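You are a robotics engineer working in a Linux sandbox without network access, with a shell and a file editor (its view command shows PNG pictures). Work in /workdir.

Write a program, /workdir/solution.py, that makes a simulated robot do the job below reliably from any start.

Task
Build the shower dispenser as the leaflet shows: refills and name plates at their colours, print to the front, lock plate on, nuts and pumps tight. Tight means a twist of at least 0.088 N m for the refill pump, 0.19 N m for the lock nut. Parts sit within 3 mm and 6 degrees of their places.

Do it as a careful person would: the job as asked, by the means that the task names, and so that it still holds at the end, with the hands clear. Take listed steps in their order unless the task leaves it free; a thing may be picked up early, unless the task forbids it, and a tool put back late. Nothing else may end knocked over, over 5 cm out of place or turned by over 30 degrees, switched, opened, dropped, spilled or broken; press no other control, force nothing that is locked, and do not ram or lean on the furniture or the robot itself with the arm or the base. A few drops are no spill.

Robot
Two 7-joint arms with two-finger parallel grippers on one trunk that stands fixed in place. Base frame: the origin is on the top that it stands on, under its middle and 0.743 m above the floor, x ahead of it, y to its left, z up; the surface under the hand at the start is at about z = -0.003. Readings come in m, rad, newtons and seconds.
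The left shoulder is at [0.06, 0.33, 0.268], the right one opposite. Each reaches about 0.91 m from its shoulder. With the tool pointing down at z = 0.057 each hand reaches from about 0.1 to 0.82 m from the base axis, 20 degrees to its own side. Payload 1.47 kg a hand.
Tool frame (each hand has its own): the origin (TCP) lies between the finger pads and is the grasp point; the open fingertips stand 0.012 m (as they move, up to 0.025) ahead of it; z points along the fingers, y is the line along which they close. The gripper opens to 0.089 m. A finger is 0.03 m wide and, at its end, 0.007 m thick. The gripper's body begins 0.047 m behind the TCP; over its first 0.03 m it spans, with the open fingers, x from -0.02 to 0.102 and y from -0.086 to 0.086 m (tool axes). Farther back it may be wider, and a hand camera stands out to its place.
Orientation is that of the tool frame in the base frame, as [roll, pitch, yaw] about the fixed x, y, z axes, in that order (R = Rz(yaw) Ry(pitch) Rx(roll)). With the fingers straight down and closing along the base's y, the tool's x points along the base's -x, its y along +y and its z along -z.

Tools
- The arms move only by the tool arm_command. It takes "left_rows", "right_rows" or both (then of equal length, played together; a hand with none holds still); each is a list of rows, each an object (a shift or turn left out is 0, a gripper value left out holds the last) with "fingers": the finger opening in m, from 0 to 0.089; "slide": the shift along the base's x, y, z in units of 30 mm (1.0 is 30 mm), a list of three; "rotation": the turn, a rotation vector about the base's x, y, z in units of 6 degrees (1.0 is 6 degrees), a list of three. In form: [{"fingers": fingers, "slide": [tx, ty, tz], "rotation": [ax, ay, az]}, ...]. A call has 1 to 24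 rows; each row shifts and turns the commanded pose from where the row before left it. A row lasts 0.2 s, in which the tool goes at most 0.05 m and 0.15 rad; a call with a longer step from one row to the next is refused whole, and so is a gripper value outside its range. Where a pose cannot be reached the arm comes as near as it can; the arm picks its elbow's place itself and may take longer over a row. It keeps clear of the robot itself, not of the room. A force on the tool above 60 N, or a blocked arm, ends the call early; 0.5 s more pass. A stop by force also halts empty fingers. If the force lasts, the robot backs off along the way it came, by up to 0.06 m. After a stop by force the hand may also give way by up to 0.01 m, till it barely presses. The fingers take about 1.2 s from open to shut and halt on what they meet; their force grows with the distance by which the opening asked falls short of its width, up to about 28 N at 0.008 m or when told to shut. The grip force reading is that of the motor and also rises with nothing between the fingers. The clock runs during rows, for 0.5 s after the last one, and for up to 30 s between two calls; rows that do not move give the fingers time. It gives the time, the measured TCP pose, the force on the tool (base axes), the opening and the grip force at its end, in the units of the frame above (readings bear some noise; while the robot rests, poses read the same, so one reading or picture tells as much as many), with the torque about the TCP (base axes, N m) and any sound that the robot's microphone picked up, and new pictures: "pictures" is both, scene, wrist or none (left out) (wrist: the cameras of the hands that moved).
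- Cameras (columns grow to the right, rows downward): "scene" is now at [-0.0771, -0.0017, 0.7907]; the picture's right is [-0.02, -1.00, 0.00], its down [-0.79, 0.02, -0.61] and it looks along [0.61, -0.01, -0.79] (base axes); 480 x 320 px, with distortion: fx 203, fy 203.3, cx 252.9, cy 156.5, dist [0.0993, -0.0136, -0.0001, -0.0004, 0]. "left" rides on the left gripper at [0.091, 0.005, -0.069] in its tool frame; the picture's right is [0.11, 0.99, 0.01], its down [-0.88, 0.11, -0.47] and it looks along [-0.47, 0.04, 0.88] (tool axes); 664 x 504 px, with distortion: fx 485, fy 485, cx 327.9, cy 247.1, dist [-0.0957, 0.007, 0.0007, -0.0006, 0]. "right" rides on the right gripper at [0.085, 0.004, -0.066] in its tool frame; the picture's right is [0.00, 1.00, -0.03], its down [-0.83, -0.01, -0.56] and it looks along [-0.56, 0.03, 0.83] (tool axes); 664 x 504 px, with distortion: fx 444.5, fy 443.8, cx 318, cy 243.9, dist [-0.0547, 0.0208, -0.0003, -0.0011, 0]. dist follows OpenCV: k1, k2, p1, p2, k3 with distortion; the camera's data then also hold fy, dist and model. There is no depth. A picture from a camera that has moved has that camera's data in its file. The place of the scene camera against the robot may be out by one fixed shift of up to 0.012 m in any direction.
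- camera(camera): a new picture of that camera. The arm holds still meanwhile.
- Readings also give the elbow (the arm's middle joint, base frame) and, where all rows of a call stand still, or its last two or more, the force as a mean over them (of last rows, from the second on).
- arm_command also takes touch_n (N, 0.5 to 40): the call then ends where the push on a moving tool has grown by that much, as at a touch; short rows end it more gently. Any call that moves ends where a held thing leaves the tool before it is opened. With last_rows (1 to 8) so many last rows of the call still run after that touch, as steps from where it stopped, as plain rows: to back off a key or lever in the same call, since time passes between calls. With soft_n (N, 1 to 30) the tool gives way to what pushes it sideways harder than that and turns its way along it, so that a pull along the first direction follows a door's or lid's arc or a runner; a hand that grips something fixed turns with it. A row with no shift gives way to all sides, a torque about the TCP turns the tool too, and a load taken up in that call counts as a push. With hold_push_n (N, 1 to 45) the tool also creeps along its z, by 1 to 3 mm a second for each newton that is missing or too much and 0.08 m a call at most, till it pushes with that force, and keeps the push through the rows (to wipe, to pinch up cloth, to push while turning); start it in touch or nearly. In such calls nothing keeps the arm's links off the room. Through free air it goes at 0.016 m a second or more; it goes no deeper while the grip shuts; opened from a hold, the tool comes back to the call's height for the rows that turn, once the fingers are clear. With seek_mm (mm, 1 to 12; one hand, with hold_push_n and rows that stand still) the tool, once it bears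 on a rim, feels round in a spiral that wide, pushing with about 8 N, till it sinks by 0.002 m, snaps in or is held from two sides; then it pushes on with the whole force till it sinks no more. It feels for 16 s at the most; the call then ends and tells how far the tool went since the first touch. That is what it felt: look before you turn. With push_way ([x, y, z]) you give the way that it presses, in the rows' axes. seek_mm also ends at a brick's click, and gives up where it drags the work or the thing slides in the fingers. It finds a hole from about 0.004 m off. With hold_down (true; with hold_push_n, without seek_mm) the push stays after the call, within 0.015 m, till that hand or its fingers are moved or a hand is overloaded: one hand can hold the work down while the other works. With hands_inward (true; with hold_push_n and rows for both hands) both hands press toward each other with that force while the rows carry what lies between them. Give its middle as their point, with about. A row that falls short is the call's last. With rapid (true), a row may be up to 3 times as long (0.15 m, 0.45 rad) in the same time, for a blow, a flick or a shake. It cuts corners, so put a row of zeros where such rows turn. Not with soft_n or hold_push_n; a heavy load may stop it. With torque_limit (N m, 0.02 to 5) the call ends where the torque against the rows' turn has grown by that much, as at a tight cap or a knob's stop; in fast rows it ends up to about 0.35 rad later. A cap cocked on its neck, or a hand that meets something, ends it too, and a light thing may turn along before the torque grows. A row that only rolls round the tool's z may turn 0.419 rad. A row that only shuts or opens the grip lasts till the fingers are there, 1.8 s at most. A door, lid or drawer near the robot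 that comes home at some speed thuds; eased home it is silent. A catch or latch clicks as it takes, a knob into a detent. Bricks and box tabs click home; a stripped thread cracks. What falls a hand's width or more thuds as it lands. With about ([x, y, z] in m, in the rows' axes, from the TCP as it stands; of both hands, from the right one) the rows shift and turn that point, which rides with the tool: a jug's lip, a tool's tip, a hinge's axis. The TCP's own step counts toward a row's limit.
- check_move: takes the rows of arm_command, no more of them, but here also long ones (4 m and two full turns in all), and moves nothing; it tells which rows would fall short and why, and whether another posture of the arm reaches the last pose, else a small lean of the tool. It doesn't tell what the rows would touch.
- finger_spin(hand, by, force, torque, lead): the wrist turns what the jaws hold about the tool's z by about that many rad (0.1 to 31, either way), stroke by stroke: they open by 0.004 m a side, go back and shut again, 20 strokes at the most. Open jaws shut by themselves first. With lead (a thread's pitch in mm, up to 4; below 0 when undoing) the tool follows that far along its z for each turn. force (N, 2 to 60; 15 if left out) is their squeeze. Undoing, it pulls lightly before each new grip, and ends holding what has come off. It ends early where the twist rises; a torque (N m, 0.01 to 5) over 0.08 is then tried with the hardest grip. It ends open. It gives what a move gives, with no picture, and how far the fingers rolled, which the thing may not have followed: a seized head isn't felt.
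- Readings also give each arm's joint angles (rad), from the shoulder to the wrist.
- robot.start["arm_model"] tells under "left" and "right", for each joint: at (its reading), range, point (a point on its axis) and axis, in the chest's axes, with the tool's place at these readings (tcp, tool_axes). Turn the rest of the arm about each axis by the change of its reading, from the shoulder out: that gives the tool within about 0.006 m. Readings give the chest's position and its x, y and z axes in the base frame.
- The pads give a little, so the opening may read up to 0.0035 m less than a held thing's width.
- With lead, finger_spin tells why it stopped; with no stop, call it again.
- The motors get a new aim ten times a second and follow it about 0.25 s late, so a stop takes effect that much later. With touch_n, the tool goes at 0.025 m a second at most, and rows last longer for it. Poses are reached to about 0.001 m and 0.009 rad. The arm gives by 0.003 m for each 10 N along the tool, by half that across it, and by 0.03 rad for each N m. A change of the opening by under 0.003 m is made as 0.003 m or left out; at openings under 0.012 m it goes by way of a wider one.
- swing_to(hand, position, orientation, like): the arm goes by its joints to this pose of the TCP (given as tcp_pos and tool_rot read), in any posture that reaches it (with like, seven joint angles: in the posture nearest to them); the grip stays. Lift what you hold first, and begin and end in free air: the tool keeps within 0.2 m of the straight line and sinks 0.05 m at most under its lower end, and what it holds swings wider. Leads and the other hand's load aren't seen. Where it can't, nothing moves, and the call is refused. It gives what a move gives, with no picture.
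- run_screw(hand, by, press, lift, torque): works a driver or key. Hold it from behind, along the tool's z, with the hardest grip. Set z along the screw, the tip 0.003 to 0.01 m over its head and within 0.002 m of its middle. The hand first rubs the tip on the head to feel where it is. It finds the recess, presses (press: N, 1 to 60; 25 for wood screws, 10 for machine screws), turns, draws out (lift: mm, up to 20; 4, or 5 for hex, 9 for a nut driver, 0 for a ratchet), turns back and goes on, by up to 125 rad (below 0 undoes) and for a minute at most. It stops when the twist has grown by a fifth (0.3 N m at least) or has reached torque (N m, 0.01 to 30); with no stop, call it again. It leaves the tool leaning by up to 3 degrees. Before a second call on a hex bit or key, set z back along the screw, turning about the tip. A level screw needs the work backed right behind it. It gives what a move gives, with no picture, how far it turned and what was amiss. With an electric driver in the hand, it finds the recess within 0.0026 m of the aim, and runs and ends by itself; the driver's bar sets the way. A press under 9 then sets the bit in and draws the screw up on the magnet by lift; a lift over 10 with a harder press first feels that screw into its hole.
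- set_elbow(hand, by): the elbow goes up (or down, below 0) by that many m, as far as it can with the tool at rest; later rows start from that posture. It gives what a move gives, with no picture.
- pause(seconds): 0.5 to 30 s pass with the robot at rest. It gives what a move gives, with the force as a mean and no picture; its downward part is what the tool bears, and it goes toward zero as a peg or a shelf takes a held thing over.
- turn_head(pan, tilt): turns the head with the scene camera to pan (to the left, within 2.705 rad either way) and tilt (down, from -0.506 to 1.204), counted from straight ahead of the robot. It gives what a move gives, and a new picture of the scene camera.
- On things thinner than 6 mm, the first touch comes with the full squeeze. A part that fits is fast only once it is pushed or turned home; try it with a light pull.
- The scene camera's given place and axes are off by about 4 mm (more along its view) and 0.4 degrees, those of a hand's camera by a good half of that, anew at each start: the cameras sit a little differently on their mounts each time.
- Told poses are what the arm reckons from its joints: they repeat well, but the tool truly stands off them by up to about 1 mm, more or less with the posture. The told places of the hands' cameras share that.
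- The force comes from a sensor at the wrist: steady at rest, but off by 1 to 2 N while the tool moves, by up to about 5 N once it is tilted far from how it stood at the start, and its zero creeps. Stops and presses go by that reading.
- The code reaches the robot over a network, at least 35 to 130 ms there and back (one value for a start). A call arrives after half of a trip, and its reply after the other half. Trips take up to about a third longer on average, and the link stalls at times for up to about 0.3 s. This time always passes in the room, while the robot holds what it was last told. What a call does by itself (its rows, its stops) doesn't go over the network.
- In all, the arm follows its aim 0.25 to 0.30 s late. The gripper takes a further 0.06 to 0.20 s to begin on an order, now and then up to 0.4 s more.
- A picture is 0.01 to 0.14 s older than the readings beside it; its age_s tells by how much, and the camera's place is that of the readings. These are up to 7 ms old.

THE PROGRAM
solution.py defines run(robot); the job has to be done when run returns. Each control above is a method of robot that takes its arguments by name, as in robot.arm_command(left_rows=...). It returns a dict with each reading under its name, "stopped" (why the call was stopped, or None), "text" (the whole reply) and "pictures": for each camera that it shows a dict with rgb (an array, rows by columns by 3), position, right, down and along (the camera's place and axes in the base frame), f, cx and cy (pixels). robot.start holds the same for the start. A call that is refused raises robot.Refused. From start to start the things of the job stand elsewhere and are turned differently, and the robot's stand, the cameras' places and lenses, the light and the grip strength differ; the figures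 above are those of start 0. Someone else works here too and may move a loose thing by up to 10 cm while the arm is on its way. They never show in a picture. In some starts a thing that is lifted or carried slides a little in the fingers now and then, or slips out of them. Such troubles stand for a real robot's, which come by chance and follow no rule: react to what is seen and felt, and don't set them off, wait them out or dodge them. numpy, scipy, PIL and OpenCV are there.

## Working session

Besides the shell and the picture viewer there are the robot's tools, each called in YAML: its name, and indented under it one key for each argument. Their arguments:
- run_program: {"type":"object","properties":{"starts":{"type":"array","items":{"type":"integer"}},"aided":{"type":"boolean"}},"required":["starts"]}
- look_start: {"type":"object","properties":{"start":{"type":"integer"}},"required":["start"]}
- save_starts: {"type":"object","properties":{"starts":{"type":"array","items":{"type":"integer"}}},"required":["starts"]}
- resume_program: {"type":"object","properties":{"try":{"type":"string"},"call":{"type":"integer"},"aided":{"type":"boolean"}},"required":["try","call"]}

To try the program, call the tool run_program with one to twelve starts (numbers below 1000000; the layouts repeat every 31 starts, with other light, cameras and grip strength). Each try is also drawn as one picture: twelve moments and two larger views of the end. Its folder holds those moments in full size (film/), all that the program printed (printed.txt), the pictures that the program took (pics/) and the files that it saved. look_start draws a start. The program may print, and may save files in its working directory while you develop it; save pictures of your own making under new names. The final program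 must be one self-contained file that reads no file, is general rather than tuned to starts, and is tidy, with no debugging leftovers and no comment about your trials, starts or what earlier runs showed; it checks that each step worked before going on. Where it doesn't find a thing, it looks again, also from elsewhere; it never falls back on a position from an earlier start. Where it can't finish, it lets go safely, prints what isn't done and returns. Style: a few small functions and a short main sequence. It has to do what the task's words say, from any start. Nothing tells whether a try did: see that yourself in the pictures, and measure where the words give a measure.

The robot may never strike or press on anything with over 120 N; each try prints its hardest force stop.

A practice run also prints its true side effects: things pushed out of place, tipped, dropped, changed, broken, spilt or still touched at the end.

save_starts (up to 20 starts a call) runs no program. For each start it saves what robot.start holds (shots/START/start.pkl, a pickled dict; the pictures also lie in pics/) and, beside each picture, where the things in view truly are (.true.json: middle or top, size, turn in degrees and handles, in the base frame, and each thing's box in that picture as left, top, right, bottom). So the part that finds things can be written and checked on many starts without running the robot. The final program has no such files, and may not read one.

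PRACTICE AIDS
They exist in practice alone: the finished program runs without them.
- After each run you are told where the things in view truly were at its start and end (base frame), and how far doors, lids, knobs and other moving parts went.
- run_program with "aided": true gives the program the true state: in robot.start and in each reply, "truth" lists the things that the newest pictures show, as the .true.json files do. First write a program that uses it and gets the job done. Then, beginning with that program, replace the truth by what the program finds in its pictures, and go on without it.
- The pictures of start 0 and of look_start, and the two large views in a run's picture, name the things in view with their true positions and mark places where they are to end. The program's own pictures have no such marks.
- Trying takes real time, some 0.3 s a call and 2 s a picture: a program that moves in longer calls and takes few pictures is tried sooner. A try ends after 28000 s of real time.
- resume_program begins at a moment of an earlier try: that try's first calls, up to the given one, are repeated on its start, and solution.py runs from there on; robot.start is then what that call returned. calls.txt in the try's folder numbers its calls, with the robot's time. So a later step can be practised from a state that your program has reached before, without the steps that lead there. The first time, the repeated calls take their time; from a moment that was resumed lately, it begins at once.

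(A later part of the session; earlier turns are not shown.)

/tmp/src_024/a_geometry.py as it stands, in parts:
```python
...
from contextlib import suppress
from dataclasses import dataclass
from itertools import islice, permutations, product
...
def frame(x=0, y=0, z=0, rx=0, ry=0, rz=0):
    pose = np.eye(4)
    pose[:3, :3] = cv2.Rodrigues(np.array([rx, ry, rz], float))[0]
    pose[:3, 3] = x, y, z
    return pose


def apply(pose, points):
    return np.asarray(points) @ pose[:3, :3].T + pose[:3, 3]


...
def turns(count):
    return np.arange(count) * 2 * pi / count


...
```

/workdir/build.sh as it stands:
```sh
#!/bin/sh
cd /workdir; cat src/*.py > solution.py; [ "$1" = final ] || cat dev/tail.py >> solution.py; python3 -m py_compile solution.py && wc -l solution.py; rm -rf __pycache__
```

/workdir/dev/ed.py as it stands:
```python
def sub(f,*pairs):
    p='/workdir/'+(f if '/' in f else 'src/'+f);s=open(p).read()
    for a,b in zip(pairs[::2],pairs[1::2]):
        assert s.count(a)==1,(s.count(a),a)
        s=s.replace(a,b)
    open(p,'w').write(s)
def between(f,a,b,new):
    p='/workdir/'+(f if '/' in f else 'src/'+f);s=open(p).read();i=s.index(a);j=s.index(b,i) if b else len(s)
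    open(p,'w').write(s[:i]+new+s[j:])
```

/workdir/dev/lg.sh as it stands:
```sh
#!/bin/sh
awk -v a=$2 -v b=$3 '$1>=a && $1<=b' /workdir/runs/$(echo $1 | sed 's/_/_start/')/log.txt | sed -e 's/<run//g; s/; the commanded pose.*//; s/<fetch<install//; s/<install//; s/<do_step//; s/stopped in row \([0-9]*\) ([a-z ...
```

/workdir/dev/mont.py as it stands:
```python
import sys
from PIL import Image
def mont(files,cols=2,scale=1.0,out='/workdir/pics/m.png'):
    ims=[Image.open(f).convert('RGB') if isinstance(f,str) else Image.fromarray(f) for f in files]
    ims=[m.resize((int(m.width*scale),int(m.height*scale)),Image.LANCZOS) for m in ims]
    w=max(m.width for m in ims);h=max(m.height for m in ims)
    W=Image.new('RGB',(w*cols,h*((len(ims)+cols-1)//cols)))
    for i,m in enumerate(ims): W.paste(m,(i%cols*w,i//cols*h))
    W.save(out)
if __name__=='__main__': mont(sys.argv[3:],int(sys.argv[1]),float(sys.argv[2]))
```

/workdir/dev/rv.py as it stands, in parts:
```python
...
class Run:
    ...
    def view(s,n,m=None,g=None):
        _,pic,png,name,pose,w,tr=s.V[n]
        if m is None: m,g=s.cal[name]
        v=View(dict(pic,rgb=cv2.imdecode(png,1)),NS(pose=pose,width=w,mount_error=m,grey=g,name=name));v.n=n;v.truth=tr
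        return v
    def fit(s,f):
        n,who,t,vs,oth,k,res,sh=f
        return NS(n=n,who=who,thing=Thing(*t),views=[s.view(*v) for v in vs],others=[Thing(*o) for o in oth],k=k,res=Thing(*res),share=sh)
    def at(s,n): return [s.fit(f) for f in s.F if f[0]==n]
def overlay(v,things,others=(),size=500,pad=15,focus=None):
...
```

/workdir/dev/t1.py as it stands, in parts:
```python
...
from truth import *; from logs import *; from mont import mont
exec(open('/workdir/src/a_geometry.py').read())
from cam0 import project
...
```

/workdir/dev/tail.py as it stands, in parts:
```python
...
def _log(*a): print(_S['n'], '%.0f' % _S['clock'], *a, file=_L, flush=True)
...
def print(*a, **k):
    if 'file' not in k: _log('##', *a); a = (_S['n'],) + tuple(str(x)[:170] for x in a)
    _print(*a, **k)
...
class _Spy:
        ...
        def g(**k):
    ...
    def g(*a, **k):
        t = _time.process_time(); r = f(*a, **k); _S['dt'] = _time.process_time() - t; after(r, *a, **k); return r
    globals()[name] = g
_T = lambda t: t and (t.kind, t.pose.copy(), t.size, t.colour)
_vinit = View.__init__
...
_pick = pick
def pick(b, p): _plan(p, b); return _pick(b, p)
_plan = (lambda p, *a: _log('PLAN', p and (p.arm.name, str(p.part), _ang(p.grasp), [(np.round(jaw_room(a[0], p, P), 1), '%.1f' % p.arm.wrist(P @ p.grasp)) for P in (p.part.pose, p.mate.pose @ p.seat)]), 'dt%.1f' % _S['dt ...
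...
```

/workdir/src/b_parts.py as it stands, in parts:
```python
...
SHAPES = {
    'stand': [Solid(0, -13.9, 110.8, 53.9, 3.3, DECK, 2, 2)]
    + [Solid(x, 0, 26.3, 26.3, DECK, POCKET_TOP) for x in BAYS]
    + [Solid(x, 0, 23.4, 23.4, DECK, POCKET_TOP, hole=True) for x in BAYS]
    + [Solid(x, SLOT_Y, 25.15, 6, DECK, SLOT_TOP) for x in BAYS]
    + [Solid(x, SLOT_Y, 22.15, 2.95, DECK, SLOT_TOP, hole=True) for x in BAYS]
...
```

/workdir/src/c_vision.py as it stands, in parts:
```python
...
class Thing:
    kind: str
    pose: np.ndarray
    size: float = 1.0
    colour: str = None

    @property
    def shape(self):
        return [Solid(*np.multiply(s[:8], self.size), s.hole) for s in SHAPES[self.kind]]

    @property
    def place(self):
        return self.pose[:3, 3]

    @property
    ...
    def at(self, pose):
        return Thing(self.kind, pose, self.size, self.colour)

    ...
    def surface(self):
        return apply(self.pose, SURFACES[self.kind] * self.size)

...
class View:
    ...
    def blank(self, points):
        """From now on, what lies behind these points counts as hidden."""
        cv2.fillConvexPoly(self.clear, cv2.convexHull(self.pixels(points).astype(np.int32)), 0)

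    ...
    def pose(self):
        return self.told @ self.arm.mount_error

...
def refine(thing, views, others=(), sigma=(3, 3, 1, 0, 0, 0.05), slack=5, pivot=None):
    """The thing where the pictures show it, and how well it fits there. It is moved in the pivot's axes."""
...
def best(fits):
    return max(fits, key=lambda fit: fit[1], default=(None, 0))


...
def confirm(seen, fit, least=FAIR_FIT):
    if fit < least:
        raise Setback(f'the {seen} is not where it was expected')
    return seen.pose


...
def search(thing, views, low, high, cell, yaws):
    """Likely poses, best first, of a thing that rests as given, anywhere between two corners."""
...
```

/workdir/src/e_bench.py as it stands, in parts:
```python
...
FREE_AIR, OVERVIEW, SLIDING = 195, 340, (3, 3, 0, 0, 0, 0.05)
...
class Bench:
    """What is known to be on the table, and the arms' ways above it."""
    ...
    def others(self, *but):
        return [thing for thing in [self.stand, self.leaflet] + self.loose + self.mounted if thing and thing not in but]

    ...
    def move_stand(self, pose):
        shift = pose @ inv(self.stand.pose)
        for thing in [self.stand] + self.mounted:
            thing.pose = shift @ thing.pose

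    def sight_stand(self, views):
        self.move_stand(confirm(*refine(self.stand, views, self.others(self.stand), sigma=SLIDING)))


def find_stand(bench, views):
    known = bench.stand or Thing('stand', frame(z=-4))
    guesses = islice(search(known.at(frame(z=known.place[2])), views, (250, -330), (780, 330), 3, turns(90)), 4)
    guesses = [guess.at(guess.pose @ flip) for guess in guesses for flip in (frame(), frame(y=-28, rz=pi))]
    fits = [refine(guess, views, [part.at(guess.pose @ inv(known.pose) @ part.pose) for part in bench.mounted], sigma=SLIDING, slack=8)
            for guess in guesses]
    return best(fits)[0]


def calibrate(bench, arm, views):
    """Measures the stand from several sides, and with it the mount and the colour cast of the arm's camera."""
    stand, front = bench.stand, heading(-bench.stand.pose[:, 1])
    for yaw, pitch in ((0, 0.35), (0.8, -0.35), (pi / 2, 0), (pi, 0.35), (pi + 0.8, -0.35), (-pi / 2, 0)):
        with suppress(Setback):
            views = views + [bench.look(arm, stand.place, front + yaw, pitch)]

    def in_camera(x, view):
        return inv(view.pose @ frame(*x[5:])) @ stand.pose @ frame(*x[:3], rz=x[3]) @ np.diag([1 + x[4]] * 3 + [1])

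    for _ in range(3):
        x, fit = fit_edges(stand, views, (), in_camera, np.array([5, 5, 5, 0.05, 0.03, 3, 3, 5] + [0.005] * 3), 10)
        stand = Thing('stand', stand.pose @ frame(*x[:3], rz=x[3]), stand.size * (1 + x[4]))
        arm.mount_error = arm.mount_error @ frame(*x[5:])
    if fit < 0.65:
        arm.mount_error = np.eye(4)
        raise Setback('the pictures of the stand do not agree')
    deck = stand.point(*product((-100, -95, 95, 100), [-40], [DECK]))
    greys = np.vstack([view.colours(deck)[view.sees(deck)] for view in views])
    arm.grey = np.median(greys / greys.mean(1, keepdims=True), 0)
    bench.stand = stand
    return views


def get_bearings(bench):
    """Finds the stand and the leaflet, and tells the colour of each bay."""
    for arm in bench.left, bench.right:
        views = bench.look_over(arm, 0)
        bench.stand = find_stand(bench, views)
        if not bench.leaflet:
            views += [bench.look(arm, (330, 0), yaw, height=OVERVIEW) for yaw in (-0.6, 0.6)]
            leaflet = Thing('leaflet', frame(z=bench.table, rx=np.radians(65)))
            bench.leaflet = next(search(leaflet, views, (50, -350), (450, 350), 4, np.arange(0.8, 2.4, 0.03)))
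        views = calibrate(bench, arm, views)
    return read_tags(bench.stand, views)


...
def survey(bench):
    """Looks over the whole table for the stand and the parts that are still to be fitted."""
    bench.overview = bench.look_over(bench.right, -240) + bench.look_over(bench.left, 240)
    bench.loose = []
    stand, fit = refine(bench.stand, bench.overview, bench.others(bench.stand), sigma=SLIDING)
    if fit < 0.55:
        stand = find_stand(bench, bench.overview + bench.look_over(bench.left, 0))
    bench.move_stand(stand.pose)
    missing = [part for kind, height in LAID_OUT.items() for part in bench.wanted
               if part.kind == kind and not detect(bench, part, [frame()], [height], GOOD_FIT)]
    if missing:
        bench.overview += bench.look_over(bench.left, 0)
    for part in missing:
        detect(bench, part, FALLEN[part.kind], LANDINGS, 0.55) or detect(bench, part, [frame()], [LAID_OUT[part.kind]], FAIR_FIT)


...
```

run_program:
  starts: [43,49]

```text
start 43: the program ran to its end; ended at 165 s after 91 calls; force stops 0; side effects: none; picture: runs/025_start43/film.png
truly, at the start (base frame, m): dispenser stand middle [0.478, -0.11, 0.055], turned -33.0 degrees; shampoo refill middle [0.583, -0.366, 0.051], turned 131.0 degrees; shampoo plate middle [0.413, -0.25, 0.01], turned -101.0 degrees; conditioner refill middle [0.47, -0.382, 0.051], turned 16.0 degrees; conditioner plate middle [0.519, -0.272, 0.01], turned 78.0 degrees; body wash refill middle [0.394, -0.349, 0.051], turned -126.0 degrees; body wash plate middle [0.569, -0.282, 0.01], turned 90.0 degrees; lock plate middle [0.519, 0.258, 0.009], turned 9.0 degrees; lock nut middle [0.539, 0.186, 0.002], turned 133.0 degrees; lock nut middle [0.47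, 0.2, 0.002], turned 68.0 degrees; refill pump middle [0.612, 0.14, 0.041], turned 93.0 degrees; refill pump middle [0.533, 0.136, 0.041], turned 93.0 degrees; refill pump middle [0.454, 0.132, 0.041], turned 93.0 degrees; bottle tray middle [0.496, -0.324, -0.002], turned 77.0 degrees; shower dispenser leaflet middle [0.203, 0.037, 0.124], turned 93.0 degrees; pump tray middle [0.527, 0.192, 0.024], turned 93.0 degrees
truly, at the end (base frame, m): dispenser stand middle [0.478, -0.11, 0.055], turned -33.0 degrees; shampoo refill middle [0.583, -0.366, 0.051], turned 131.0 degrees; shampoo plate middle [0.413, -0.25, 0.01], turned -101.0 degrees; conditioner refill middle [0.47, -0.382, 0.051], turned 16.0 degrees; conditioner plate middle [0.519, -0.272, 0.01], turned 78.0 degrees; body wash refill middle [0.394, -0.349, 0.051], turned -126.0 degrees; body wash plate middle [0.569, -0.282, 0.01], turned 90.0 degrees; lock plate middle [0.519, 0.258, 0.009], turned 9.0 degrees; lock nut middle [0.539, 0.186, 0.002], turned 133.0 degrees; lock nut middle [0.47, 0.2, 0.002], turned 68.0 degrees; refill pump middle [0.612, 0.14, 0.041], turned 93.0 degrees; refill pump middle [0.533, 0.136, 0.041], turned 93.0 degrees; refill pump middle [0.454, 0.132, 0.041], turned 93.0 degrees; bottle tray middle [0.496, -0.324, -0.002], turned 77.0 degrees; yellow t-shirt middle [0.341, -0.561, 0.023], its own corners (two of the hem, then the upper outer ends) [[0.337, -0.482, -0.007], [0.345, -0.554, -0.007], [0.242, -0.61, -0.008], [0.418, -0.507, -0.008]], the middle of its top edge [0.318, -0.645, -0.004], 20% lying open
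~~^^^^^^^^^^^^^
  File "solution.py", line 919, in inspect
    if read := find_print(part, views, others) if part.kind in PRINT else part:
               ~~~~~~~~~~^^^^^^^^^^^^^^^^^^^^^
  File "solution.py", line 907, in find_print
    twin, score = best((twin, lettering(twin, view, others)) for twin, view in product(twins, views))
                  ~~~~^^^^^^^^^^^^^^^^^^^^^^^^^^^^^^^^^^^^^^^^^^^^^^^^^^^^^^^^^^^^^^^^^^^^^^^^^^^^^^^
  File "solution.py", line 1253, in g
    t = _time.process_time(); r = f(*a, **k); _S['dt'] = _time.process_time() - t; after(r, *a, **k); return r
                                                                                   ~~~~~^^^^^^^^^^^^
  File "solution.py", line 1266, in <lambda>
    _wrap('best', lambda r, f: r[0] and _log(*r[0].note))
                                              ^^^^^^^^^
AttributeError: 'Thing' object has no attribute 'note'

91 clock 164.7 cpu 52

start 49: the program ran to its end; ended at 175 s after 93 calls; force stops 0; side effects: none; picture: runs/025_start49/film.png
truly, at the start (base frame, m): dispenser stand middle [0.585, -0.094, 0.061], turned 168.0 degrees; shampoo refill middle [0.547, -0.331, 0.058], turned -133.0 degrees; shampoo plate middle [0.559, -0.237, 0.017], turned -85.0 degrees; conditioner refill middle [0.618, -0.304, 0.058], turned -3.0 degrees; conditioner plate middle [0.455, -0.227, 0.017], turned 102.0 degrees; body wash refill middle [0.444, -0.302, 0.058], turned 11.0 degrees; body wash plate middle [0.643, -0.213, 0.017], turned -96.0 degrees; lock plate middle [0.519, 0.263, 0.015], turned 25.0 degrees; lock nut middle [0.533, 0.205, 0.009], turned -168.0 degrees; lock nut middle [0.503, 0.183, 0.009], turned 100.0 degrees; refill pump middle [0.608, 0.148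, 0.048], turned 114.0 degrees; refill pump middle [0.53, 0.141, 0.048], turned 94.0 degrees; refill pump middle [0.451, 0.135, 0.048], turned 94.0 degrees; pump tray middle [0.522, 0.197, 0.031], turned 94.0 degrees; bottle tray middle [0.546, -0.274, 0.005], turned 87.0 degrees; shower dispenser leaflet middle [0.217, -0.004, 0.131], turned 106.0 degrees
truly, at the end (base frame, m): dispenser stand middle [0.585, -0.094, 0.061], turned 168.0 degrees; shampoo refill middle [0.547, -0.331, 0.058], turned -133.0 degrees; shampoo plate middle [0.559, -0.237, 0.017], turned -85.0 degrees; conditioner refill middle [0.618, -0.304, 0.058], turned -3.0 degrees; conditioner plate middle [0.455, -0.227, 0.017], turned 102.0 degrees; body wash refill middle [0.444, -0.302, 0.058], turned 11.0 degrees; body wash plate middle [0.643, -0.213, 0.017], turned -96.0 degrees; lock plate middle [0.519, 0.263, 0.015], turned 25.0 degrees; lock nut middle [0.533, 0.205, 0.009], turned -168.0 degrees; lock nut middle [0.503, 0.183, 0.009], turned 100.0 degrees; refill pump middle [0.608, 0.148, 0.048], turned 114.0 degrees; refill pump middle [0.53, 0.141, 0.048], turned 94.0 degrees; refill pump middle [0.451, 0.135, 0.048], turned 94.0 degrees; bottle tray middle [0.546, -0.274, 0.005], turned 87.0 degrees; yellow t-shirt middle [0.371, -0.547, 0.03], its own corners (two of the hem, then the upper outer ends) [[0.364, -0.468, -0.001], [0.375, -0.54, -0.001], [0.274, -0.599, -0.001], [0.446, -0.49, -0.001]], the middle of its top edge [0.35, -0.631, 0.003], 20% lying open
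~~^^^^^^^^^^^^^
  File "solution.py", line 919, in inspect
    if read := find_print(part, views, others) if part.kind in PRINT else part:
               ~~~~~~~~~~^^^^^^^^^^^^^^^^^^^^^
  File "solution.py", line 907, in find_print
    twin, score = best((twin, lettering(twin, view, others)) for twin, view in product(twins, views))
                  ~~~~^^^^^^^^^^^^^^^^^^^^^^^^^^^^^^^^^^^^^^^^^^^^^^^^^^^^^^^^^^^^^^^^^^^^^^^^^^^^^^^
  File "solution.py", line 1253, in g
    t = _time.process_time(); r = f(*a, **k); _S['dt'] = _time.process_time() - t; after(r, *a, **k); return r
                                                                                   ~~~~~^^^^^^^^^^^^
  File "solution.py", line 1266, in <lambda>
    _wrap('best', lambda r, f: r[0] and _log(*r[0].note))
                                              ^^^^^^^^^
AttributeError: 'Thing' object has no attribute 'note'

93 clock 174.6 cpu 52
```

```bash
cd /workdir && PYTHONPATH=dev python3 -B - <<'EOF'
from ed import *
sub('dev/tail.py', "r[0] and _log(*r[0].note))", "hasattr(r[0], 'note') and _log(*r[0].note))")
EOF
./build.sh; grep -c REFUSED runs/025*/log.txt; dev/lg.sh 025_43 0 70 150 | grep "move<\|CAL \|park" | head -20
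```

```text
1304 solution.py
runs/025_start43/log.txt:0
runs/025_start49/log.txt:0
1 4 swing<fly<park r [280.6 -372.2 560.2] y-45.9 F [0.0, -0.2, 0.0] T 0.0 w88.9 [-0.2 -0.5 -0. 1.5 -0. 2.2 0.6] 
18 32 move<fly<travel l [336. -228. 220.5] y-122.5 F [-0.3, -0.3, -0.2] T 0.0 w88.9 
25 38 move<fly<travel l [552.3 -127.1 219.9] y-32.7 F [0.1, 0.0, -0.5] T 0.01 w88.9 
36 54 CAL left [484.9 -100.3 -8.6] [-33.2 0. ] 0.9522 [-0.6 -1.3 0.6] [-0.2 0.1 -0.1] dt4
37 62 swing<fly<park l [281.1 372.1 559.6] y45.7 F [-0.2, -0.2, -0.5] T 0.0 w88.9 [-0.2 -0.5 0. 1.5 0. 2.2 0.6] 
57 92 move<fly<travel r [525. 24.1 219.9] y56.9 F [-0.1, 0.1, -0.3] T 0.02 w88.9 
65 99 CAL right [485.4 -98.8 -9.5] [-33.1 0. ] 0.9510 [-2.5 0.9 0.7] [0.1 0.3 -0.1] dt4
```

run_program:
  starts: [43,49]

```text
start 43: the program ran to its end; ended at 1514 s after 830 calls; force stops 0; side effects: none; picture: runs/026_start43/film.png
truly, at the start (base frame, m): dispenser stand middle [0.478, -0.11, 0.055], turned -33.0 degrees; shampoo refill middle [0.583, -0.366, 0.051], turned 131.0 degrees; shampoo plate middle [0.413, -0.25, 0.01], turned -101.0 degrees; conditioner refill middle [0.47, -0.382, 0.051], turned 16.0 degrees; conditioner plate middle [0.519, -0.272, 0.01], turned 78.0 degrees; body wash refill middle [0.394, -0.349, 0.051], turned -126.0 degrees; body wash plate middle [0.569, -0.282, 0.01], turned 90.0 degrees; lock plate middle [0.519, 0.258, 0.009], turned 9.0 degrees; lock nut middle [0.539, 0.186, 0.002], turned 133.0 degrees; lock nut middle [0.47, 0.2, 0.002], turned 68.0 degrees; refill pump middle [0.612, 0.14, 0.041], turned 93.0 degrees; refill pump middle [0.533, 0.136, 0.041], turned 93.0 degrees; refill pump middle [0.454, 0.132, 0.041], turned 93.0 degrees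; bottle tray middle [0.496, -0.324, -0.002], turned 77.0 degrees; shower dispenser leaflet middle [0.203, 0.037, 0.124], turned 93.0 degrees; pump tray middle [0.527, 0.192, 0.024], turned 93.0 degrees
truly, at the end (base frame, m): dispenser stand middle [0.477, -0.111, 0.055], turned -34.0 degrees; shampoo refill middle [0.441, -0.07, 0.06], turned -34.0 degrees; shampoo plate middle [0.413, -0.112, 0.019], turned -34.0 degrees; conditioner refill middle [0.485, -0.1, 0.06], turned -34.0 degrees; conditioner plate middle [0.457, -0.142, 0.019], turned -34.0 degrees; body wash refill middle [0.529, -0.13, 0.06], turned -34.0 degrees; body wash plate middle [0.501, -0.172, 0.019], turned -34.0 degrees; lock plate middle [0.485, -0.1, 0.1], turned -34.0 degrees; lock nut middle [0.408, -0.049, 0.109], turned -73.0 degrees; lock nut middle [0.562, -0.151, 0.109], turned -136.0 degrees; refill pump middle [0.44, -0.073, 0.101], turned -33.0 degrees; refill pump middle [0.483, -0.103, 0.101], turned -33.0 degrees; refill pump middle [0.527, -0.132, 0.101], turned -33.0 degrees
440 Once more, as the stand is not where it was expected.
449 Once more, as the stand is not where it was expected.
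488 Once more, as the stand is not where it was expected.
828 The dispenser is built.
830 clock 1514.1 cpu 138

start 49: the program ran to its end; ended at 2078 s after 1069 calls; force stops 0; side effects: none; picture: runs/026_start49/film.png
truly, at the start (base frame, m): dispenser stand middle [0.585, -0.094, 0.061], turned 168.0 degrees; shampoo refill middle [0.547, -0.331, 0.058], turned -133.0 degrees; shampoo plate middle [0.559, -0.237, 0.017], turned -85.0 degrees; conditioner refill middle [0.618, -0.304, 0.058], turned -3.0 degrees; conditioner plate middle [0.455, -0.227, 0.017], turned 102.0 degrees; body wash refill middle [0.444, -0.302, 0.058], turned 11.0 degrees; body wash plate middle [0.643, -0.213, 0.017], turned -96.0 degrees; lock plate middle [0.519, 0.263, 0.015], turned 25.0 degrees; lock nut middle [0.533, 0.205, 0.009], turned -168.0 degrees; lock nut middle [0.503, 0.183, 0.009], turned 100.0 degrees; refill pump middle [0.608, 0.148, 0.048], turned 114.0 degrees; refill pump middle [0.53, 0.141, 0.048], turned 94.0 degrees; refill pump middle [0.451, 0.135, 0.048], turned 94.0 degrees; pump tray middle [0.522, 0.197, 0.031], turned 94.0 degrees; bottle tray middle [0.546, -0.274, 0.005], turned 87.0 degrees; shower dispenser leaflet middle [0.217, -0.004, 0.131], turned 106.0 degrees
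truly, at the end (base frame, m): dispenser stand middle [0.584, -0.094, 0.061], turned 168.0 degrees; shampoo refill middle [0.633, -0.118, 0.067], turned 166.0 degrees; conditioner refill middle [0.581, -0.106, 0.067], turned 167.0 degrees; body wash refill middle [0.53, -0.095, 0.067], turned 167.0 degrees; lock plate middle [0.58, -0.106, 0.106], turned 167.0 degrees; lock nut middle [0.671, -0.126, 0.116], turned -58.0 degrees; lock nut middle [0.491, -0.087, 0.116], turned -15.0 degrees; refill pump middle [0.531, -0.092, 0.107], turned 171.0 degrees; refill pump middle [0.582, -0.103, 0.107], turned 169.0 degrees; refill pump middle [0.634, -0.115, 0.107], turned 169.0 degrees
336 Once more, as stopped in row 2 (left hand): the force on the tool changed by as much as was asked; the commanded pose now lies on the row's line, as far along as the tool
370 Once more, as stopped in row 2 (left hand): the force on the tool changed by as much as was asked; the commanded pose now lies on the row's line, as far along as the tool
405 Once more, as stopped in row 1 (left hand): the force on the tool changed by as much as was asked; the commanded pose now lies on the row's line, as far along as the tool
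439 Once more, as stopped in row 2 (left hand): the force on the tool changed by as much as was asked; the commanded pose now lies on the row's line, as far along as the tool
473 Once more, as stopped in row 2 (left hand): the force on the tool changed by as much as was asked; the commanded pose now lies on the row's line, as far along as the tool
1067 The dispenser is built.
1069 clock 2077.6 cpu 226
```

```bash
cd /workdir && dev/lg.sh 026_49 300 316 170 | grep -v picture; dev/lg.sh 026_49 316 500 170 | grep "PLAN\|STOP\|inspect\|<pick" | grep -v "SETBACK\|##\|grip" | head -30; dev/lg.sh 026_43 425 492 150 | grep "FIT\|PLAN\|SETB"
```

```text
300 562 move<fly<park r [539.4 -48.9 219.3] y78.1 F [-0.5, 0.3, -0.3] T 0.0 w44.8 
301 564 swing<fly<park r [280.7 -372.4 560.2] y-45.9 F [-0.4, 0.3, -0.2] T 0.0 w44.8 [-0.2 -0.5 -0. 1.5 0. 2.2 0.6] 
302 566 swing<fly<travel l [464.5 380.7 220.1] y114.6 F [-0.2, 0.0, 0.0] T 0.0 w88.8 [-0.3 -0.2 0.2 2.3 0. 1.1 1.8] 
305 571 swing<fly<travel l [573.5 144.4 220.1] y-65.5 F [-0.1, 0.0, 0.0] T -0.01 w88.8 [0.3 0.3 0. 1.7 -0. 1.1 -0.8] 
307 572 FIT inspect lock plate 0.90 [518.8 262.6 13.4] [24.8 0. ] d [0.2 -0.1 0.4] [0. 0. 0.1]
307 572 PLAN ('left', 'lock plate', array([0., 0.]), [(array([5. , 47.1]), '0.6'), (array([10.6, 61.1]), '0.5')]) dt0.0
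308 576 swing<fly<travel l [519.1 263. 220.1] y25.0 F [-0.2, -0.2, 0.1] T 0.0 w88.8 [0.3 -0. -0.1 2.1 -0. 1.1 0.6] 
309 578 grip<pick<pick l [519.2 262.9 219.9] y24.9 F [-0.2, -0.1, 0.1] T 0.0 w47.2 
310 585 move<descend<pick l [519. 262.4 52.6] y24.9 F [-0.1, -0.5, 0.1] T 0.0 w47.2 
312 586 FIT pick<pick lock plate 0.91 [519.1 263. 13.4] [24.7 0. ] d [0.3 0.4 0. ] [0. 0. -0.1]
313 588 move<pick<pick l [519.2 263.6 32.3] y24.9 F [0.0, -0.2, 1.0] T 0.0 w47.2 STOP2 touch
313 588 SETBACK move<pick<pick STOP2 touch
313 588 FREED
314 590 move<fly<park l [519. 263. 219.7] y24.9 F [-0.3, -0.3, 0.0] T 0.0 w47.2 
315 592 swing<fly<park l [280.8 372.4 559.9] y45.8 F [0.1, 0.0, 0.1] T 0.0 w47.2 [-0.2 -0.5 0. 1.5 0. 2.2 0.6] 
316 595 swing<fly<travel r [479.8 -109.7 339.9] y90.0 F [-0.5, 0.4, -0.2] T 0.01 w44.8 [0.3 -0. 0.2 1.7 0. 1.4 -1.1] 
342 649 FIT inspect lock plate 0.90 [518.9 262.8 13.2] [24.8 0. ] d [0.4 0.2 0.2] [0. 0. 7.]
342 649 PLAN ('left', 'lock plate', array([180., 0.]), [(array([5. , 47.1]), '-2.6'), (array([10.6, 61.1]), '0.5')]) dt0.0
345 662 move<descend<pick l [519.1 262.8 52.3] y-155.2 F [-0.3, -0.3, 0.3] T 0.01 w46.8 
347 663 FIT pick<pick lock plate 0.94 [519. 263.4 13.2] [24.8 0. ] d [0.1 0.6 0. ] [0. 0. -0.]
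348 665 move<pick<pick l [519. 263.2 32.3] y-155.2 F [0.0, -0.1, 1.1] T 0.02 w46.8 STOP2 touch
376 726 FIT inspect lock plate 0.92 [518.7 263. 13. ] [24.8 0. ] d [0.1 0.3 -0.1] [0. 0. 0.1]
376 726 PLAN ('left', 'lock plate', array([0., 0.]), [(array([5. , 47.1]), '0.6'), (array([10.6, 61.1]), '0.5')]) dt0.0
379 739 move<descend<pick l [518.8 262.8 52.3] y24.9 F [0.1, -0.2, 0.0] T 0.02 w46.8 
381 740 FIT pick<pick lock plate 0.87 [519. 263. 13.] [24.7 0. ] d [0.3 0. 0. ] [0. 0. -0.1]
382 742 move<pick<pick l [519.5 262.3 32.1] y25.0 F [-1.4, -0.3, 3.3] T 0.06 w47.2 
383 743 move<pick<pick l [519.1 262.7 32.3] y24.6 F [0.0, -0.7, 1.3] T 0.02 w46.8 STOP1 touch
411 801 FIT inspect lock plate 0.92 [518.9 262.6 13.1] [24.8 0. ] d [0.3 -0.1 0.2] [0. 0. 0.1]
411 801 PLAN ('left', 'lock plate', array([180., 0.]), [(array([5. , 47.1]), '-2.6'), (array([10.6, 61.1]), '0.5')]) dt0.0
414 813 move<descend<pick l [519.3 263.2 52.5] y-155.0 F [-0.2, -0.2, 0.0] T 0.02 w47.2 
416 814 FIT pick<pick lock plate 0.89 [519.3 263.4 13.1] [24.7 0. ] d [0.4 0.8 0. ] [0. 0. -0.1]
417 816 move<pick<pick l [519.6 262.7 32.3] y-155.0 F [-0.4, 0.0, 0.5] T 0.03 w47.2 STOP2 touch
445 877 FIT inspect lock plate 0.91 [518.9 262.7 13.2] [24.8 0. ] d [0.1 0.1 0.2] [0. 0. 0.1]
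445 877 PLAN ('left', 'lock plate', array([0., 0.]), [(array([5. , 47.1]), '0.6'), (array([10.6, 61.1]), '0.5')]) dt0.0
448 889 move<descend<pick l [518.8 262.5 52.5] y24.9 F [-0.3, 0.0, -0.1] T 0.01 w47.6 
450 890 FIT pick<pick lock plate 0.90 [519.4 263. 13.2] [24.7 0. ] d [0.5 0.3 0. ] [0. 0. -0.1]
451 893 move<pick<pick l [519.4 263.3 32. ] y24.9 F [-0.1, -0.1, 0.5] T 0.01 w47.6 STOP2 touch
479 952 FIT inspect lock plate 0.89 [518.7 263. 13.1] [24.8 0. ] d [0. 0. 0.3] [0. 0. 0.]
479 952 PLAN ('left', 'lock plate', array([180., 0.]), [(array([5. , 47.1]), '-2.6'), (array([10.6, 61.1]), '0.5')]) dt0.0
482 964 move<descend<pick l [519.1 262.8 53. ] y-155.2 F [-0.2, 0.1, -0.3] T 0.02 w47.6 
484 965 FIT pick<pick lock plate 0.90 [519.6 263.7 13.1] [24.7 0. ] d [0.9 0.7 0. ] [0. 0. -0.1]
485 967 move<pick<pick l [519.5 263.5 31.9] y-155.1 F [-0.7, -0.1, 2.8] T 0.04 w47.6 
429 779 FIT pick<pick brass nut 0.66 [538.8 185.9 -3.7] [-0.4 0. ] d [0. -0.7 0. ] [0. 0. 0.]
435 788 FIT see_load<take_aim<insert brass nut 0.60 [450.7 17.5 194.3] [-123. 0.1] d [-0.1 -0.1 2.6] [-0. -0. -0.]
435 788 FIT see_load<take_aim<insert brass nut 0.64 [448.3 19. 192.1] [-123. 1.6] d [-2.5 1.4 7.4] [0.9 1.3 -0. ]
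435 788 FIT sight_stand<take_aim<insert stand 0.55 [483.8 -101.8 -9. ] [-32.8 0. ] d [-0.7 -1.6 0. ] [0. 0. 0.2]
440 795 FIT see_load<take_aim<insert brass nut 0.68 [406.4 -51.4 130. ] [-123. 0.1] d [-0. -0. 0.2] [-0. -0. -0.]
440 795 FIT see_load<take_aim<insert brass nut 0.70 [406.3 -51.3 129.9] [-123. 0.7] d [-0.1 -0. 0.1] [-0.4 -0.5 -0. ]
440 795 FIT sight_stand<take_aim<insert stand 0.39 [486.7 -97.4 -9. ] [-33. 0.] d [2.8 4.4 0. ] [0. 0. -0.2]
440 795 SETBACK confirm<sight_stand<take_aim the stand is not where it was expected
444 800 FIT see_load<take_aim<insert brass nut 0.63 [448.9 14.6 194.9] [-122.8 0.1] d [0. 0. -0.1] [-0. -0. -0.]
444 800 FIT see_load<take_aim<insert brass nut 0.63 [446.5 16.2 192.6] [-122.8 1.4] d [-2.4 1.6 7.7] [0.8 1.2 -0. ]
444 800 FIT sight_stand<take_aim<insert stand 0.53 [483.8 -101.7 -9. ] [-32.9 0. ] d [-0. 0.1 0. ] [0. 0. -0.1]
449 809 FIT see_load<take_aim<insert brass nut 0.68 [406.6 -51.5 129.6] [-122.8 0. ] d [0.1 0.2 -0.3] [-0. -0. 0.]
449 809 FIT see_load<take_aim<insert brass nut 0.63 [406.2 -51.3 129.1] [-122.8 0.4] d [-0.3 0.4 -0.8] [-0.2 -0.3 0. ]
449 809 FIT sight_stand<take_aim<insert stand 0.39 [486.8 -97.3 -9. ] [-33.2 0. ] d [3. 4.4 0. ] [0. 0. -0.3]
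449 809 SETBACK confirm<sight_stand<take_aim the stand is not where it was expected
453 813 FIT see_load<take_aim<insert brass nut 0.61 [449.7 15.4 195. ] [-122.8 0. ] d [-0.1 -0.2 2.7] [-0. -0. -0.]
453 813 FIT see_load<take_aim<insert brass nut 0.65 [449.3 15.6 194.6] [-122.8 0.1] d [-0.5 0. -0.6] [0.1 0.1 0. ]
453 813 FIT sight_stand<take_aim<insert stand 0.53 [483.9 -101.8 -9. ] [-32.9 0. ] d [0.1 -0.1 0. ] [0. 0. 0.]
458 820 FIT see_load<take_aim<insert brass nut 0.66 [406.8 -51.6 130.1] [-122.8 0.1] d [0. 0. 0.1] [-0. -0. 0.]
458 820 FIT see_load<take_aim<insert brass nut 0.66 [407. -51.7 130.3] [-122.8 0.6] d [0.3 -0.2 0.3] [-0.3 -0.5 0. ]
458 820 FIT sight_stand<take_aim<insert stand 0.32 [485.9 -98.7 -9. ] [-33.2 0. ] d [2. 3.1 0. ] [0. 0. -0.3]
458 820 SETBACK confirm<sight_stand<take_aim the stand is not where it was expected
462 825 FIT see_load<set_down<free_hands brass nut 0.54 [539. 185.7 195.3] [-0.4 0.1] d [-0.2 -0. 3.2] [-0. 0. 0.]
462 825 FIT see_load<set_down<free_hands brass nut 0.57 [539. 186.7 196.1] [-0.4 0.1] d [-0.2 1. 1. ] [0.2 -0. 0. ]
488 868 FIT survey stand 0.70 [485.3 -99. -9. ] [-33. 0.] d [1.4 2.9 0. ] [0. 0. -0.1]
488 868 FIT detect<survey pump 0.71 [529.1 134.8 45.6] [93. 0.] d [-0.9 0.8 1.5] [0. 0. 2.4]
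488 868 FIT detect<survey pump 0.71 [608.5 139.7 45.7] [92.2 0. ] d [0.5 -0.3 1.5] [0. 0. 1.6]
488 868 FIT detect<survey pump 0.68 [450. 130. 45.3] [93.7 0. ] d [-0. 0. 1.1] [0. 0. 3.]
488 868 FIT detect<survey pump 0.41 [723.5 63.1 44.9] [77.3 8. ] d [1.5 -0.9 0.8] [3.9 -7. -0.7]
488 868 FIT detect<survey pump 0.26 [278.7 -153.6 43.8] [107.9 0. ] d [-1.3 0.4 -0.3] [0. 0. 4.2]
488 868 FIT detect<survey pump 0.23 [700.5 59.3 41.9] [129.6 0. ] d [-3.5 -2.7 -2.3] [0. 0. 0.1]
488 868 FIT detect<survey pump 0.71 [529.1 134.8 45.6] [93. 0.] d [-0.9 0.8 1.5] [0. 0. 2.4]
488 868 FIT detect<survey pump 0.71 [608.5 139.7 45.7] [92.2 0. ] d [0.5 -0.3 1.5] [0. 0. 1.6]
488 868 FIT detect<survey pump 0.68 [450. 130. 45.3] [93.7 0. ] d [-0. 0. 1.1] [0. 0. 3.]
488 868 FIT detect<survey pump 0.41 [723.5 63.1 44.9] [77.3 8. ] d [1.5 -0.9 0.8] [3.9 -7. -0.7]
488 868 FIT detect<survey pump 0.26 [278.7 -153.6 43.8] [107.9 0. ] d [-1.3 0.4 -0.3] [0. 0. 4.2]
488 868 FIT detect<survey pump 0.23 [700.5 59.3 41.9] [129.6 0. ] d [-3.5 -2.7 -2.3] [0. 0. 0.1]
488 868 FIT detect<survey pump 0.50 [255.2 221.1 43.9] [-0.3 8.5] d [-0.8 -0.9 -0.2] [6.3 -5.8 0. ]
488 868 FIT detect<survey pump 0.71 [608.5 139.7 45.7] [92.2 0. ] d [0.5 -0.3 1.5] [0. 0. 1.6]
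488 868 FIT detect<survey pump 0.68 [450. 130. 45.3] [93.7 0. ] d [-0. 0. 1.1] [0. 0. 3.]
488 868 FIT detect<survey pump 0.41 [723.5 63.1 44.9] [77.3 8. ] d [1.5 -0.9 0.8] [3.9 -7. -0.7]
488 868 FIT detect<survey pump 0.26 [278.7 -153.6 43.8] [107.9 0. ] d [-1.3 0.4 -0.3] [0. 0. 4.2]
488 868 FIT detect<survey pump 0.23 [700.5 59.3 41.9] [129.6 0. ] d [-3.5 -2.7 -2.3] [0. 0. 0.1]
488 868 FIT detect<survey pump 0.50 [255.2 221.1 43.9] [-0.3 8.5] d [-0.8 -0.9 -0.2] [6.3 -5.8 0. ]
488 868 FIT detect<survey pump 0.17 [738.3 68.3 44.8] [-114.2 0. ] d [0.3 2.3 0.7] [0. 0. -0.3]
488 868 FIT detect<survey pump 0.68 [450. 130. 45.3] [93.7 0. ] d [-0. 0. 1.1] [0. 0. 3.]
488 868 FIT detect<survey brass nut 0.66 [539. 185.6 -5. ] [-0.2 0. ] d [1. 1.6 1.1] [0. 0. -0.2]
488 868 FIT detect<survey brass nut 0.45 [430.4 -491.4 -6.2] [-0. 0.] d [-1.6 0.6 0. ] [0. 0. -0.]
488 868 FIT detect<survey brass nut 0.39 [364.6 -473. -6.8] [-0.1 4.7] d [0.6 1. -0.6] [-3.5 3. -0. ]
488 868 FIT detect<survey brass nut 0.36 [337.5 -475.1 -6.4] [-0. 0.] d [-0.5 0.9 -0.2] [0. 0. -0.]
488 868 FIT detect<survey brass nut 0.38 [322.9 -511.3 -6.6] [-0. 0.] d [-1.1 0.7 -0.4] [0. 0. -0.]
488 868 FIT detect<survey brass nut 0.32 [328.6 -495.4 -6.3] [0. 0.] d [-1.4 0.6 -0.2] [0. 0. 0.]
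488 868 FIT detect<survey brass nut 0.66 [539. 185.6 -5. ] [-0.2 0. ] d [1. 1.6 1.1] [0. 0. -0.2]
```

```bash
cd /workdir && python3 dev/rv.py 026_43 v435 v440 && cat > dev/t23.py <<'EOF'
from rv import *
R=Run('026_43');f=R.at(435)[-1]
mont([overlay(f.views[0],[f.res],f.others,size=700),overlay(f.views[0],[f.thing.at(frame(485.2,-99.3,-9,rz=np.radians(-33.1)))],f.others,size=700)],2)
EOF
python3 dev/t23.py; grep -h "FIT sight" runs/026*/log.txt | awk '{printf "%s ", $6}'; grep -h "FIT see_load.*lock plate" runs/026*/log.txt | cut -c1-150 | awk 'NR%2'
```

```text
0.85 0.81 0.81 0.80 0.81 0.77 0.82 0.80 0.80 0.77 0.75 0.71 0.48 0.47 0.58 0.71 0.67 0.63 0.55 0.39 0.53 0.39 0.53 0.32 0.58 0.57 0.75 0.71 0.70 0.72 0.63 0.64 0.67 0.53 0.92 0.91 0.88 0.86 0.88 0.88 0.89 0.85 0.88 0.81 0.88 0.75 0.71 0.68 0.94 0.88 0.82 0.85 0.84 0.85 0.77 0.77 0.83 0.80 0.80 0.81 0.85 0.86 276 514 FIT see_load<take_aim<insert lock plate 0.57 [529.  -31.8 200.1] [-33.    0.2] d [ 0.1 -0.1  3. ] [-0.1 -0.2 -0.1]
280 520 FIT see_load<take_aim<insert lock plate 0.90 [ 485.3 -100.5  129.2] [-33.2   0. ] d [ 0.  -0.1 -0.2] [-0. -0. -0.]
284 526 FIT see_load<insert<run lock plate 0.88 [487.5 -97.6 119. ] [-33.2   0.2] d [-0.1  0.1 -2.9] [-0. -0.  0.]
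490 976 FIT see_load<take_aim<insert lock plate 0.83 [598.4 -27.8 200.2] [168.    0.1] d [ 0.1 -0.4  6.2] [-0.  -0.1 -0.2]
495 983 FIT see_load<take_aim<insert lock plate 0.90 [ 582.  -107.   135.8] [168.1   0.1] d [-0.1  0.3  2.5] [-0.  -0.   0.1]
```

View /workdir/pics/m.png

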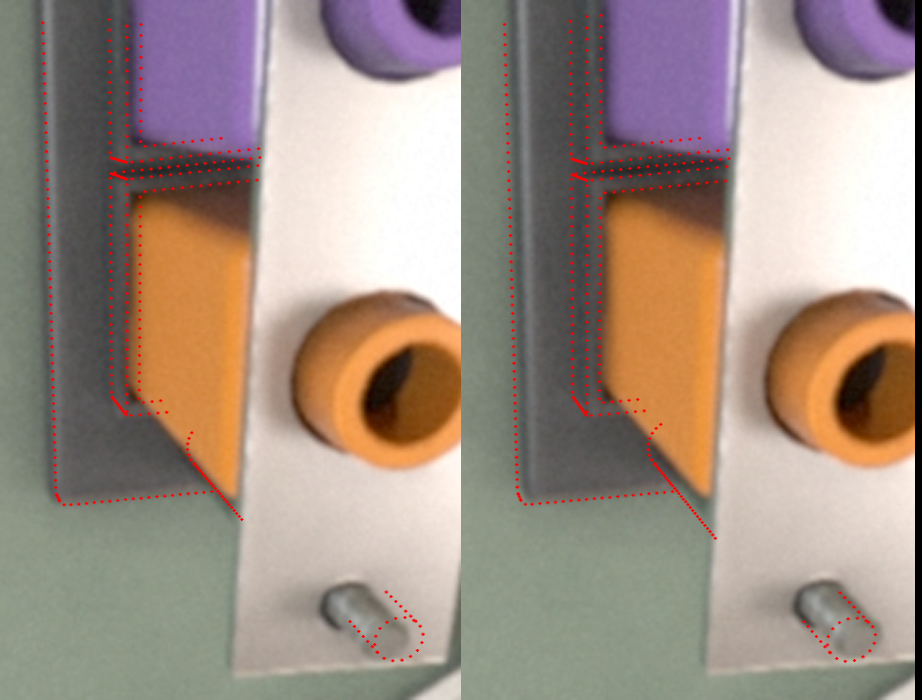

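```bash
cd /workdir && PYTHONPATH=dev python3 -B - <<'EOF'
from ed import *
sub('c_vision.py', """    colour: str = None
""", """    colour: str = None
    added: tuple = ()  # further solids, at their true size
""", "for s in SHAPES[self.kind]]\n", "for s in SHAPES[self.kind]] + list(self.added)\n",
"return Thing(self.kind, pose, self.size, self.colour)", "return replace(self, pose=pose)")
sub('a_geometry.py', "import dataclass", "import dataclass, replace")
sub('e_bench.py', """    def sight_stand(self, views):
        self.move_stand(confirm(*refine(self.stand, views, self.others(self.stand), sigma=SLIDING)))
""", '''    def assembly(self):
        """The stand and what is mounted on it, as one thing."""
        places = [apply(inv(self.stand.pose), part.place) for part in self.mounted]
        return replace(self.stand, added=[s._replace(x=s.x + x, y=s.y + y, z0=s.z0 + z, z1=s.z1 + z)
                                          for part, (x, y, z) in zip(self.mounted, places) for s in part.shape])

    def sight_stand(self, views):
        self.move_stand(confirm(*refine(self.assembly(), views, self.loose, sigma=SLIDING)))
''',
"refine(bench.stand, bench.overview, bench.others(bench.stand), sigma=SLIDING)", "refine(bench.assembly(), bench.overview, sigma=SLIDING)")
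between('e_bench.py', "def find_stand", "def calibrate", '''def find_stand(stand, views):
    found = islice(search(stand.at(frame(z=stand.place[2])), views, (250, -330), (780, 330), 3, turns(90)), 4)
    return best(refine(guess.at(guess.pose @ flip), views, sigma=SLIDING, slack=8)
                for guess in found for flip in (frame(), frame(y=-28, rz=pi), frame(rz=pi)))[0]


''')
sub('e_bench.py', "bench.stand = find_stand(bench, views)", "bench.stand = find_stand(bench.stand or Thing('stand', frame(z=-4)), views)",
"find_stand(bench, bench.overview", "find_stand(bench.assembly(), bench.overview")
sub('dev/tail.py', "hasattr(r[0], 'note') and _log", "hasattr(r[0], 'note') and not (_sys._getframe(2).f_code.co_name == 'settle' and 'detect' in r[0].note[1]) and _log",
"_T = lambda t: t and (t.kind, t.pose.copy(), t.size, t.colour)", "_T = lambda t: t and (t.kind, t.pose.copy(), t.size, t.colour)",
"def pick(b, p): _plan(p, b); return _pick(b, p)", "def g(b, p): _plan(p, b); return _pick(b, p)\npick = g")
EOF
cat > dev/t24.py <<'EOF'
# stand estimate at insertions: stand alone / assembly / both, against the arm's calibrated pose
from rv import *
import re
out=[]
for name in sys.argv[2:]:
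    R=Run(name);cal={}
    for l in open(R.d+'/log.txt'):
        if m:=re.search(r'CAL (\w+) \[(.*?)\] \[(.*?)\]',l): cal[m[1]]=frame(*np.fromstring(m[2],sep=' '),rz=np.radians(np.fromstring(m[3],sep=' ')[0]))
    F=[f for f in R.F if 'take_aim' in f[1] and f[2][0]=='stand'];seen=set()
    for a,b in zip(F,F[1:]):
        if not 2<b[0]-a[0]<7 or R.V[b[0]][4][2,3]>R.V[a[0]][4][2,3]-20: continue
        fa=R.fit(a);V=[R.view(a[0]),R.view(b[0])]
        for v in V:
            load=Thing(*max((f for f in R.F if f[0]==v.n and f[1].startswith('see_load')),key=lambda f:f[7])[6]);v.blank(load.surface())
        B=Bench(NS(start=pickle.load(open('/workdir/shots/0/start.pkl','rb'))));B.stand=fa.thing
        B.mounted=[o for o in fa.others if o.kind!='leaflet' and abs(apply(inv(B.stand.pose),o.place)-[0,-25,65]).__lt__([100,33,65]).all()]
        if (load.kind,len(B.mounted)) in seen: continue
        seen.add((load.kind,len(B.mounted)))
        C=cal[V[0].arm.name];z=cal['right'][2,3];S=frame(z=z-C[2,3])@C;B.move_stand(S);p=apply(inv(C),load.place)
        r=[refine(B.stand,V,B.mounted,sigma=SLIDING),refine(B.stand,V[1:],B.mounted,sigma=SLIDING),refine(B.assembly(),V,sigma=SLIDING),refine(B.assembly(),V[1:],sigma=SLIDING)]
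        B.move_stand(C);r+=[refine(B.stand,V,B.mounted,sigma=SLIDING),refine(B.assembly(),V,sigma=SLIDING)]
        out.append((load.kind,[norm((apply(t.pose,p)-load.place)[:2]) for t,f in r],[f for t,f in r]))
pickle.dump(out,open(sys.argv[1],'wb'))
EOF
cd dev; (python3 t24.py /tmp/a.pkl 024_34 024_41 024_42 024_45 024_49 026_43 &  python3 t24.py /tmp/b.pkl 024_52 024_54 024_55 024_57 024_58 026_49; wait); python3 -c "
import pickle,numpy as np
np.set_printoptions(precision=2,suppress=True)
o=pickle.load(open('/tmp/a.pkl','rb'))+pickle.load(open('/tmp/b.pkl','rb'))
print('stand2 stand1 asm2 asm1 stand2-ownz asm2-ownz')
for k in 'refill','name plate','lock plate','nut','pump':
    e=np.array([x[1] for x in o if x[0]==k]);f=np.array([x[2] for x in o if x[0]==k]);print(k,len(e),'med',np.median(e,0),'max',e.max(0),'minfit',f.min(0))
"; grep -h "CAL " ../runs/024*/log.txt | sed 's/\[ */[/' | awk '{printf "%s %s  ", $4, $7}'
```

```text
stand2 stand1 asm2 asm1 stand2-ownz asm2-ownz
refill 36 med [0.27 0.36 0.27 0.37 0.27 0.27] max [0.63 0.78 0.64 0.88 0.63 0.64] minfit [0.73 0.75 0.69 0.65 0.73 0.69]
name plate 36 med [0.36 0.54 0.45 0.57 0.36 0.41] max [2.3  2.49 2.31 2.51 2.3  2.31] minfit [0.65 0.68 0.63 0.63 0.66 0.66]
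lock plate 9 med [0.71 0.66 0.31 0.33 0.63 0.26] max [4.7  5.07 1.52 1.8  5.1  1.79] minfit [0.46 0.59 0.53 0.64 0.47 0.58]
nut 10 med [0.32 0.41 0.49 0.62 0.25 0.48] max [2.25 2.24 2.06 2.02 2.3  2.23] minfit [0.62 0.63 0.6  0.57 0.65 0.61]
pump 14 med [0.39 0.41 0.38 0.44 0.4  0.35] max [1.84 1.83 1.32 1.37 1.79 1.35] minfit [0.52 0.59 0.6  0.58 0.58 0.61]
left -0.6]  right -1.7]  left -1.  left -1.  left -0.6]  left -2.2]  right -2.7]  left -0.2]  right -1.6]  left -4.9]  right -6.  left -1.6]  right -1.6]  left -6.9]  right -7.3]  left -3.2]  right -3.6]  left -5.7]  right -6.5]  left -0.8]  right -1.4]  left -0.6]  right -0.4]  
```

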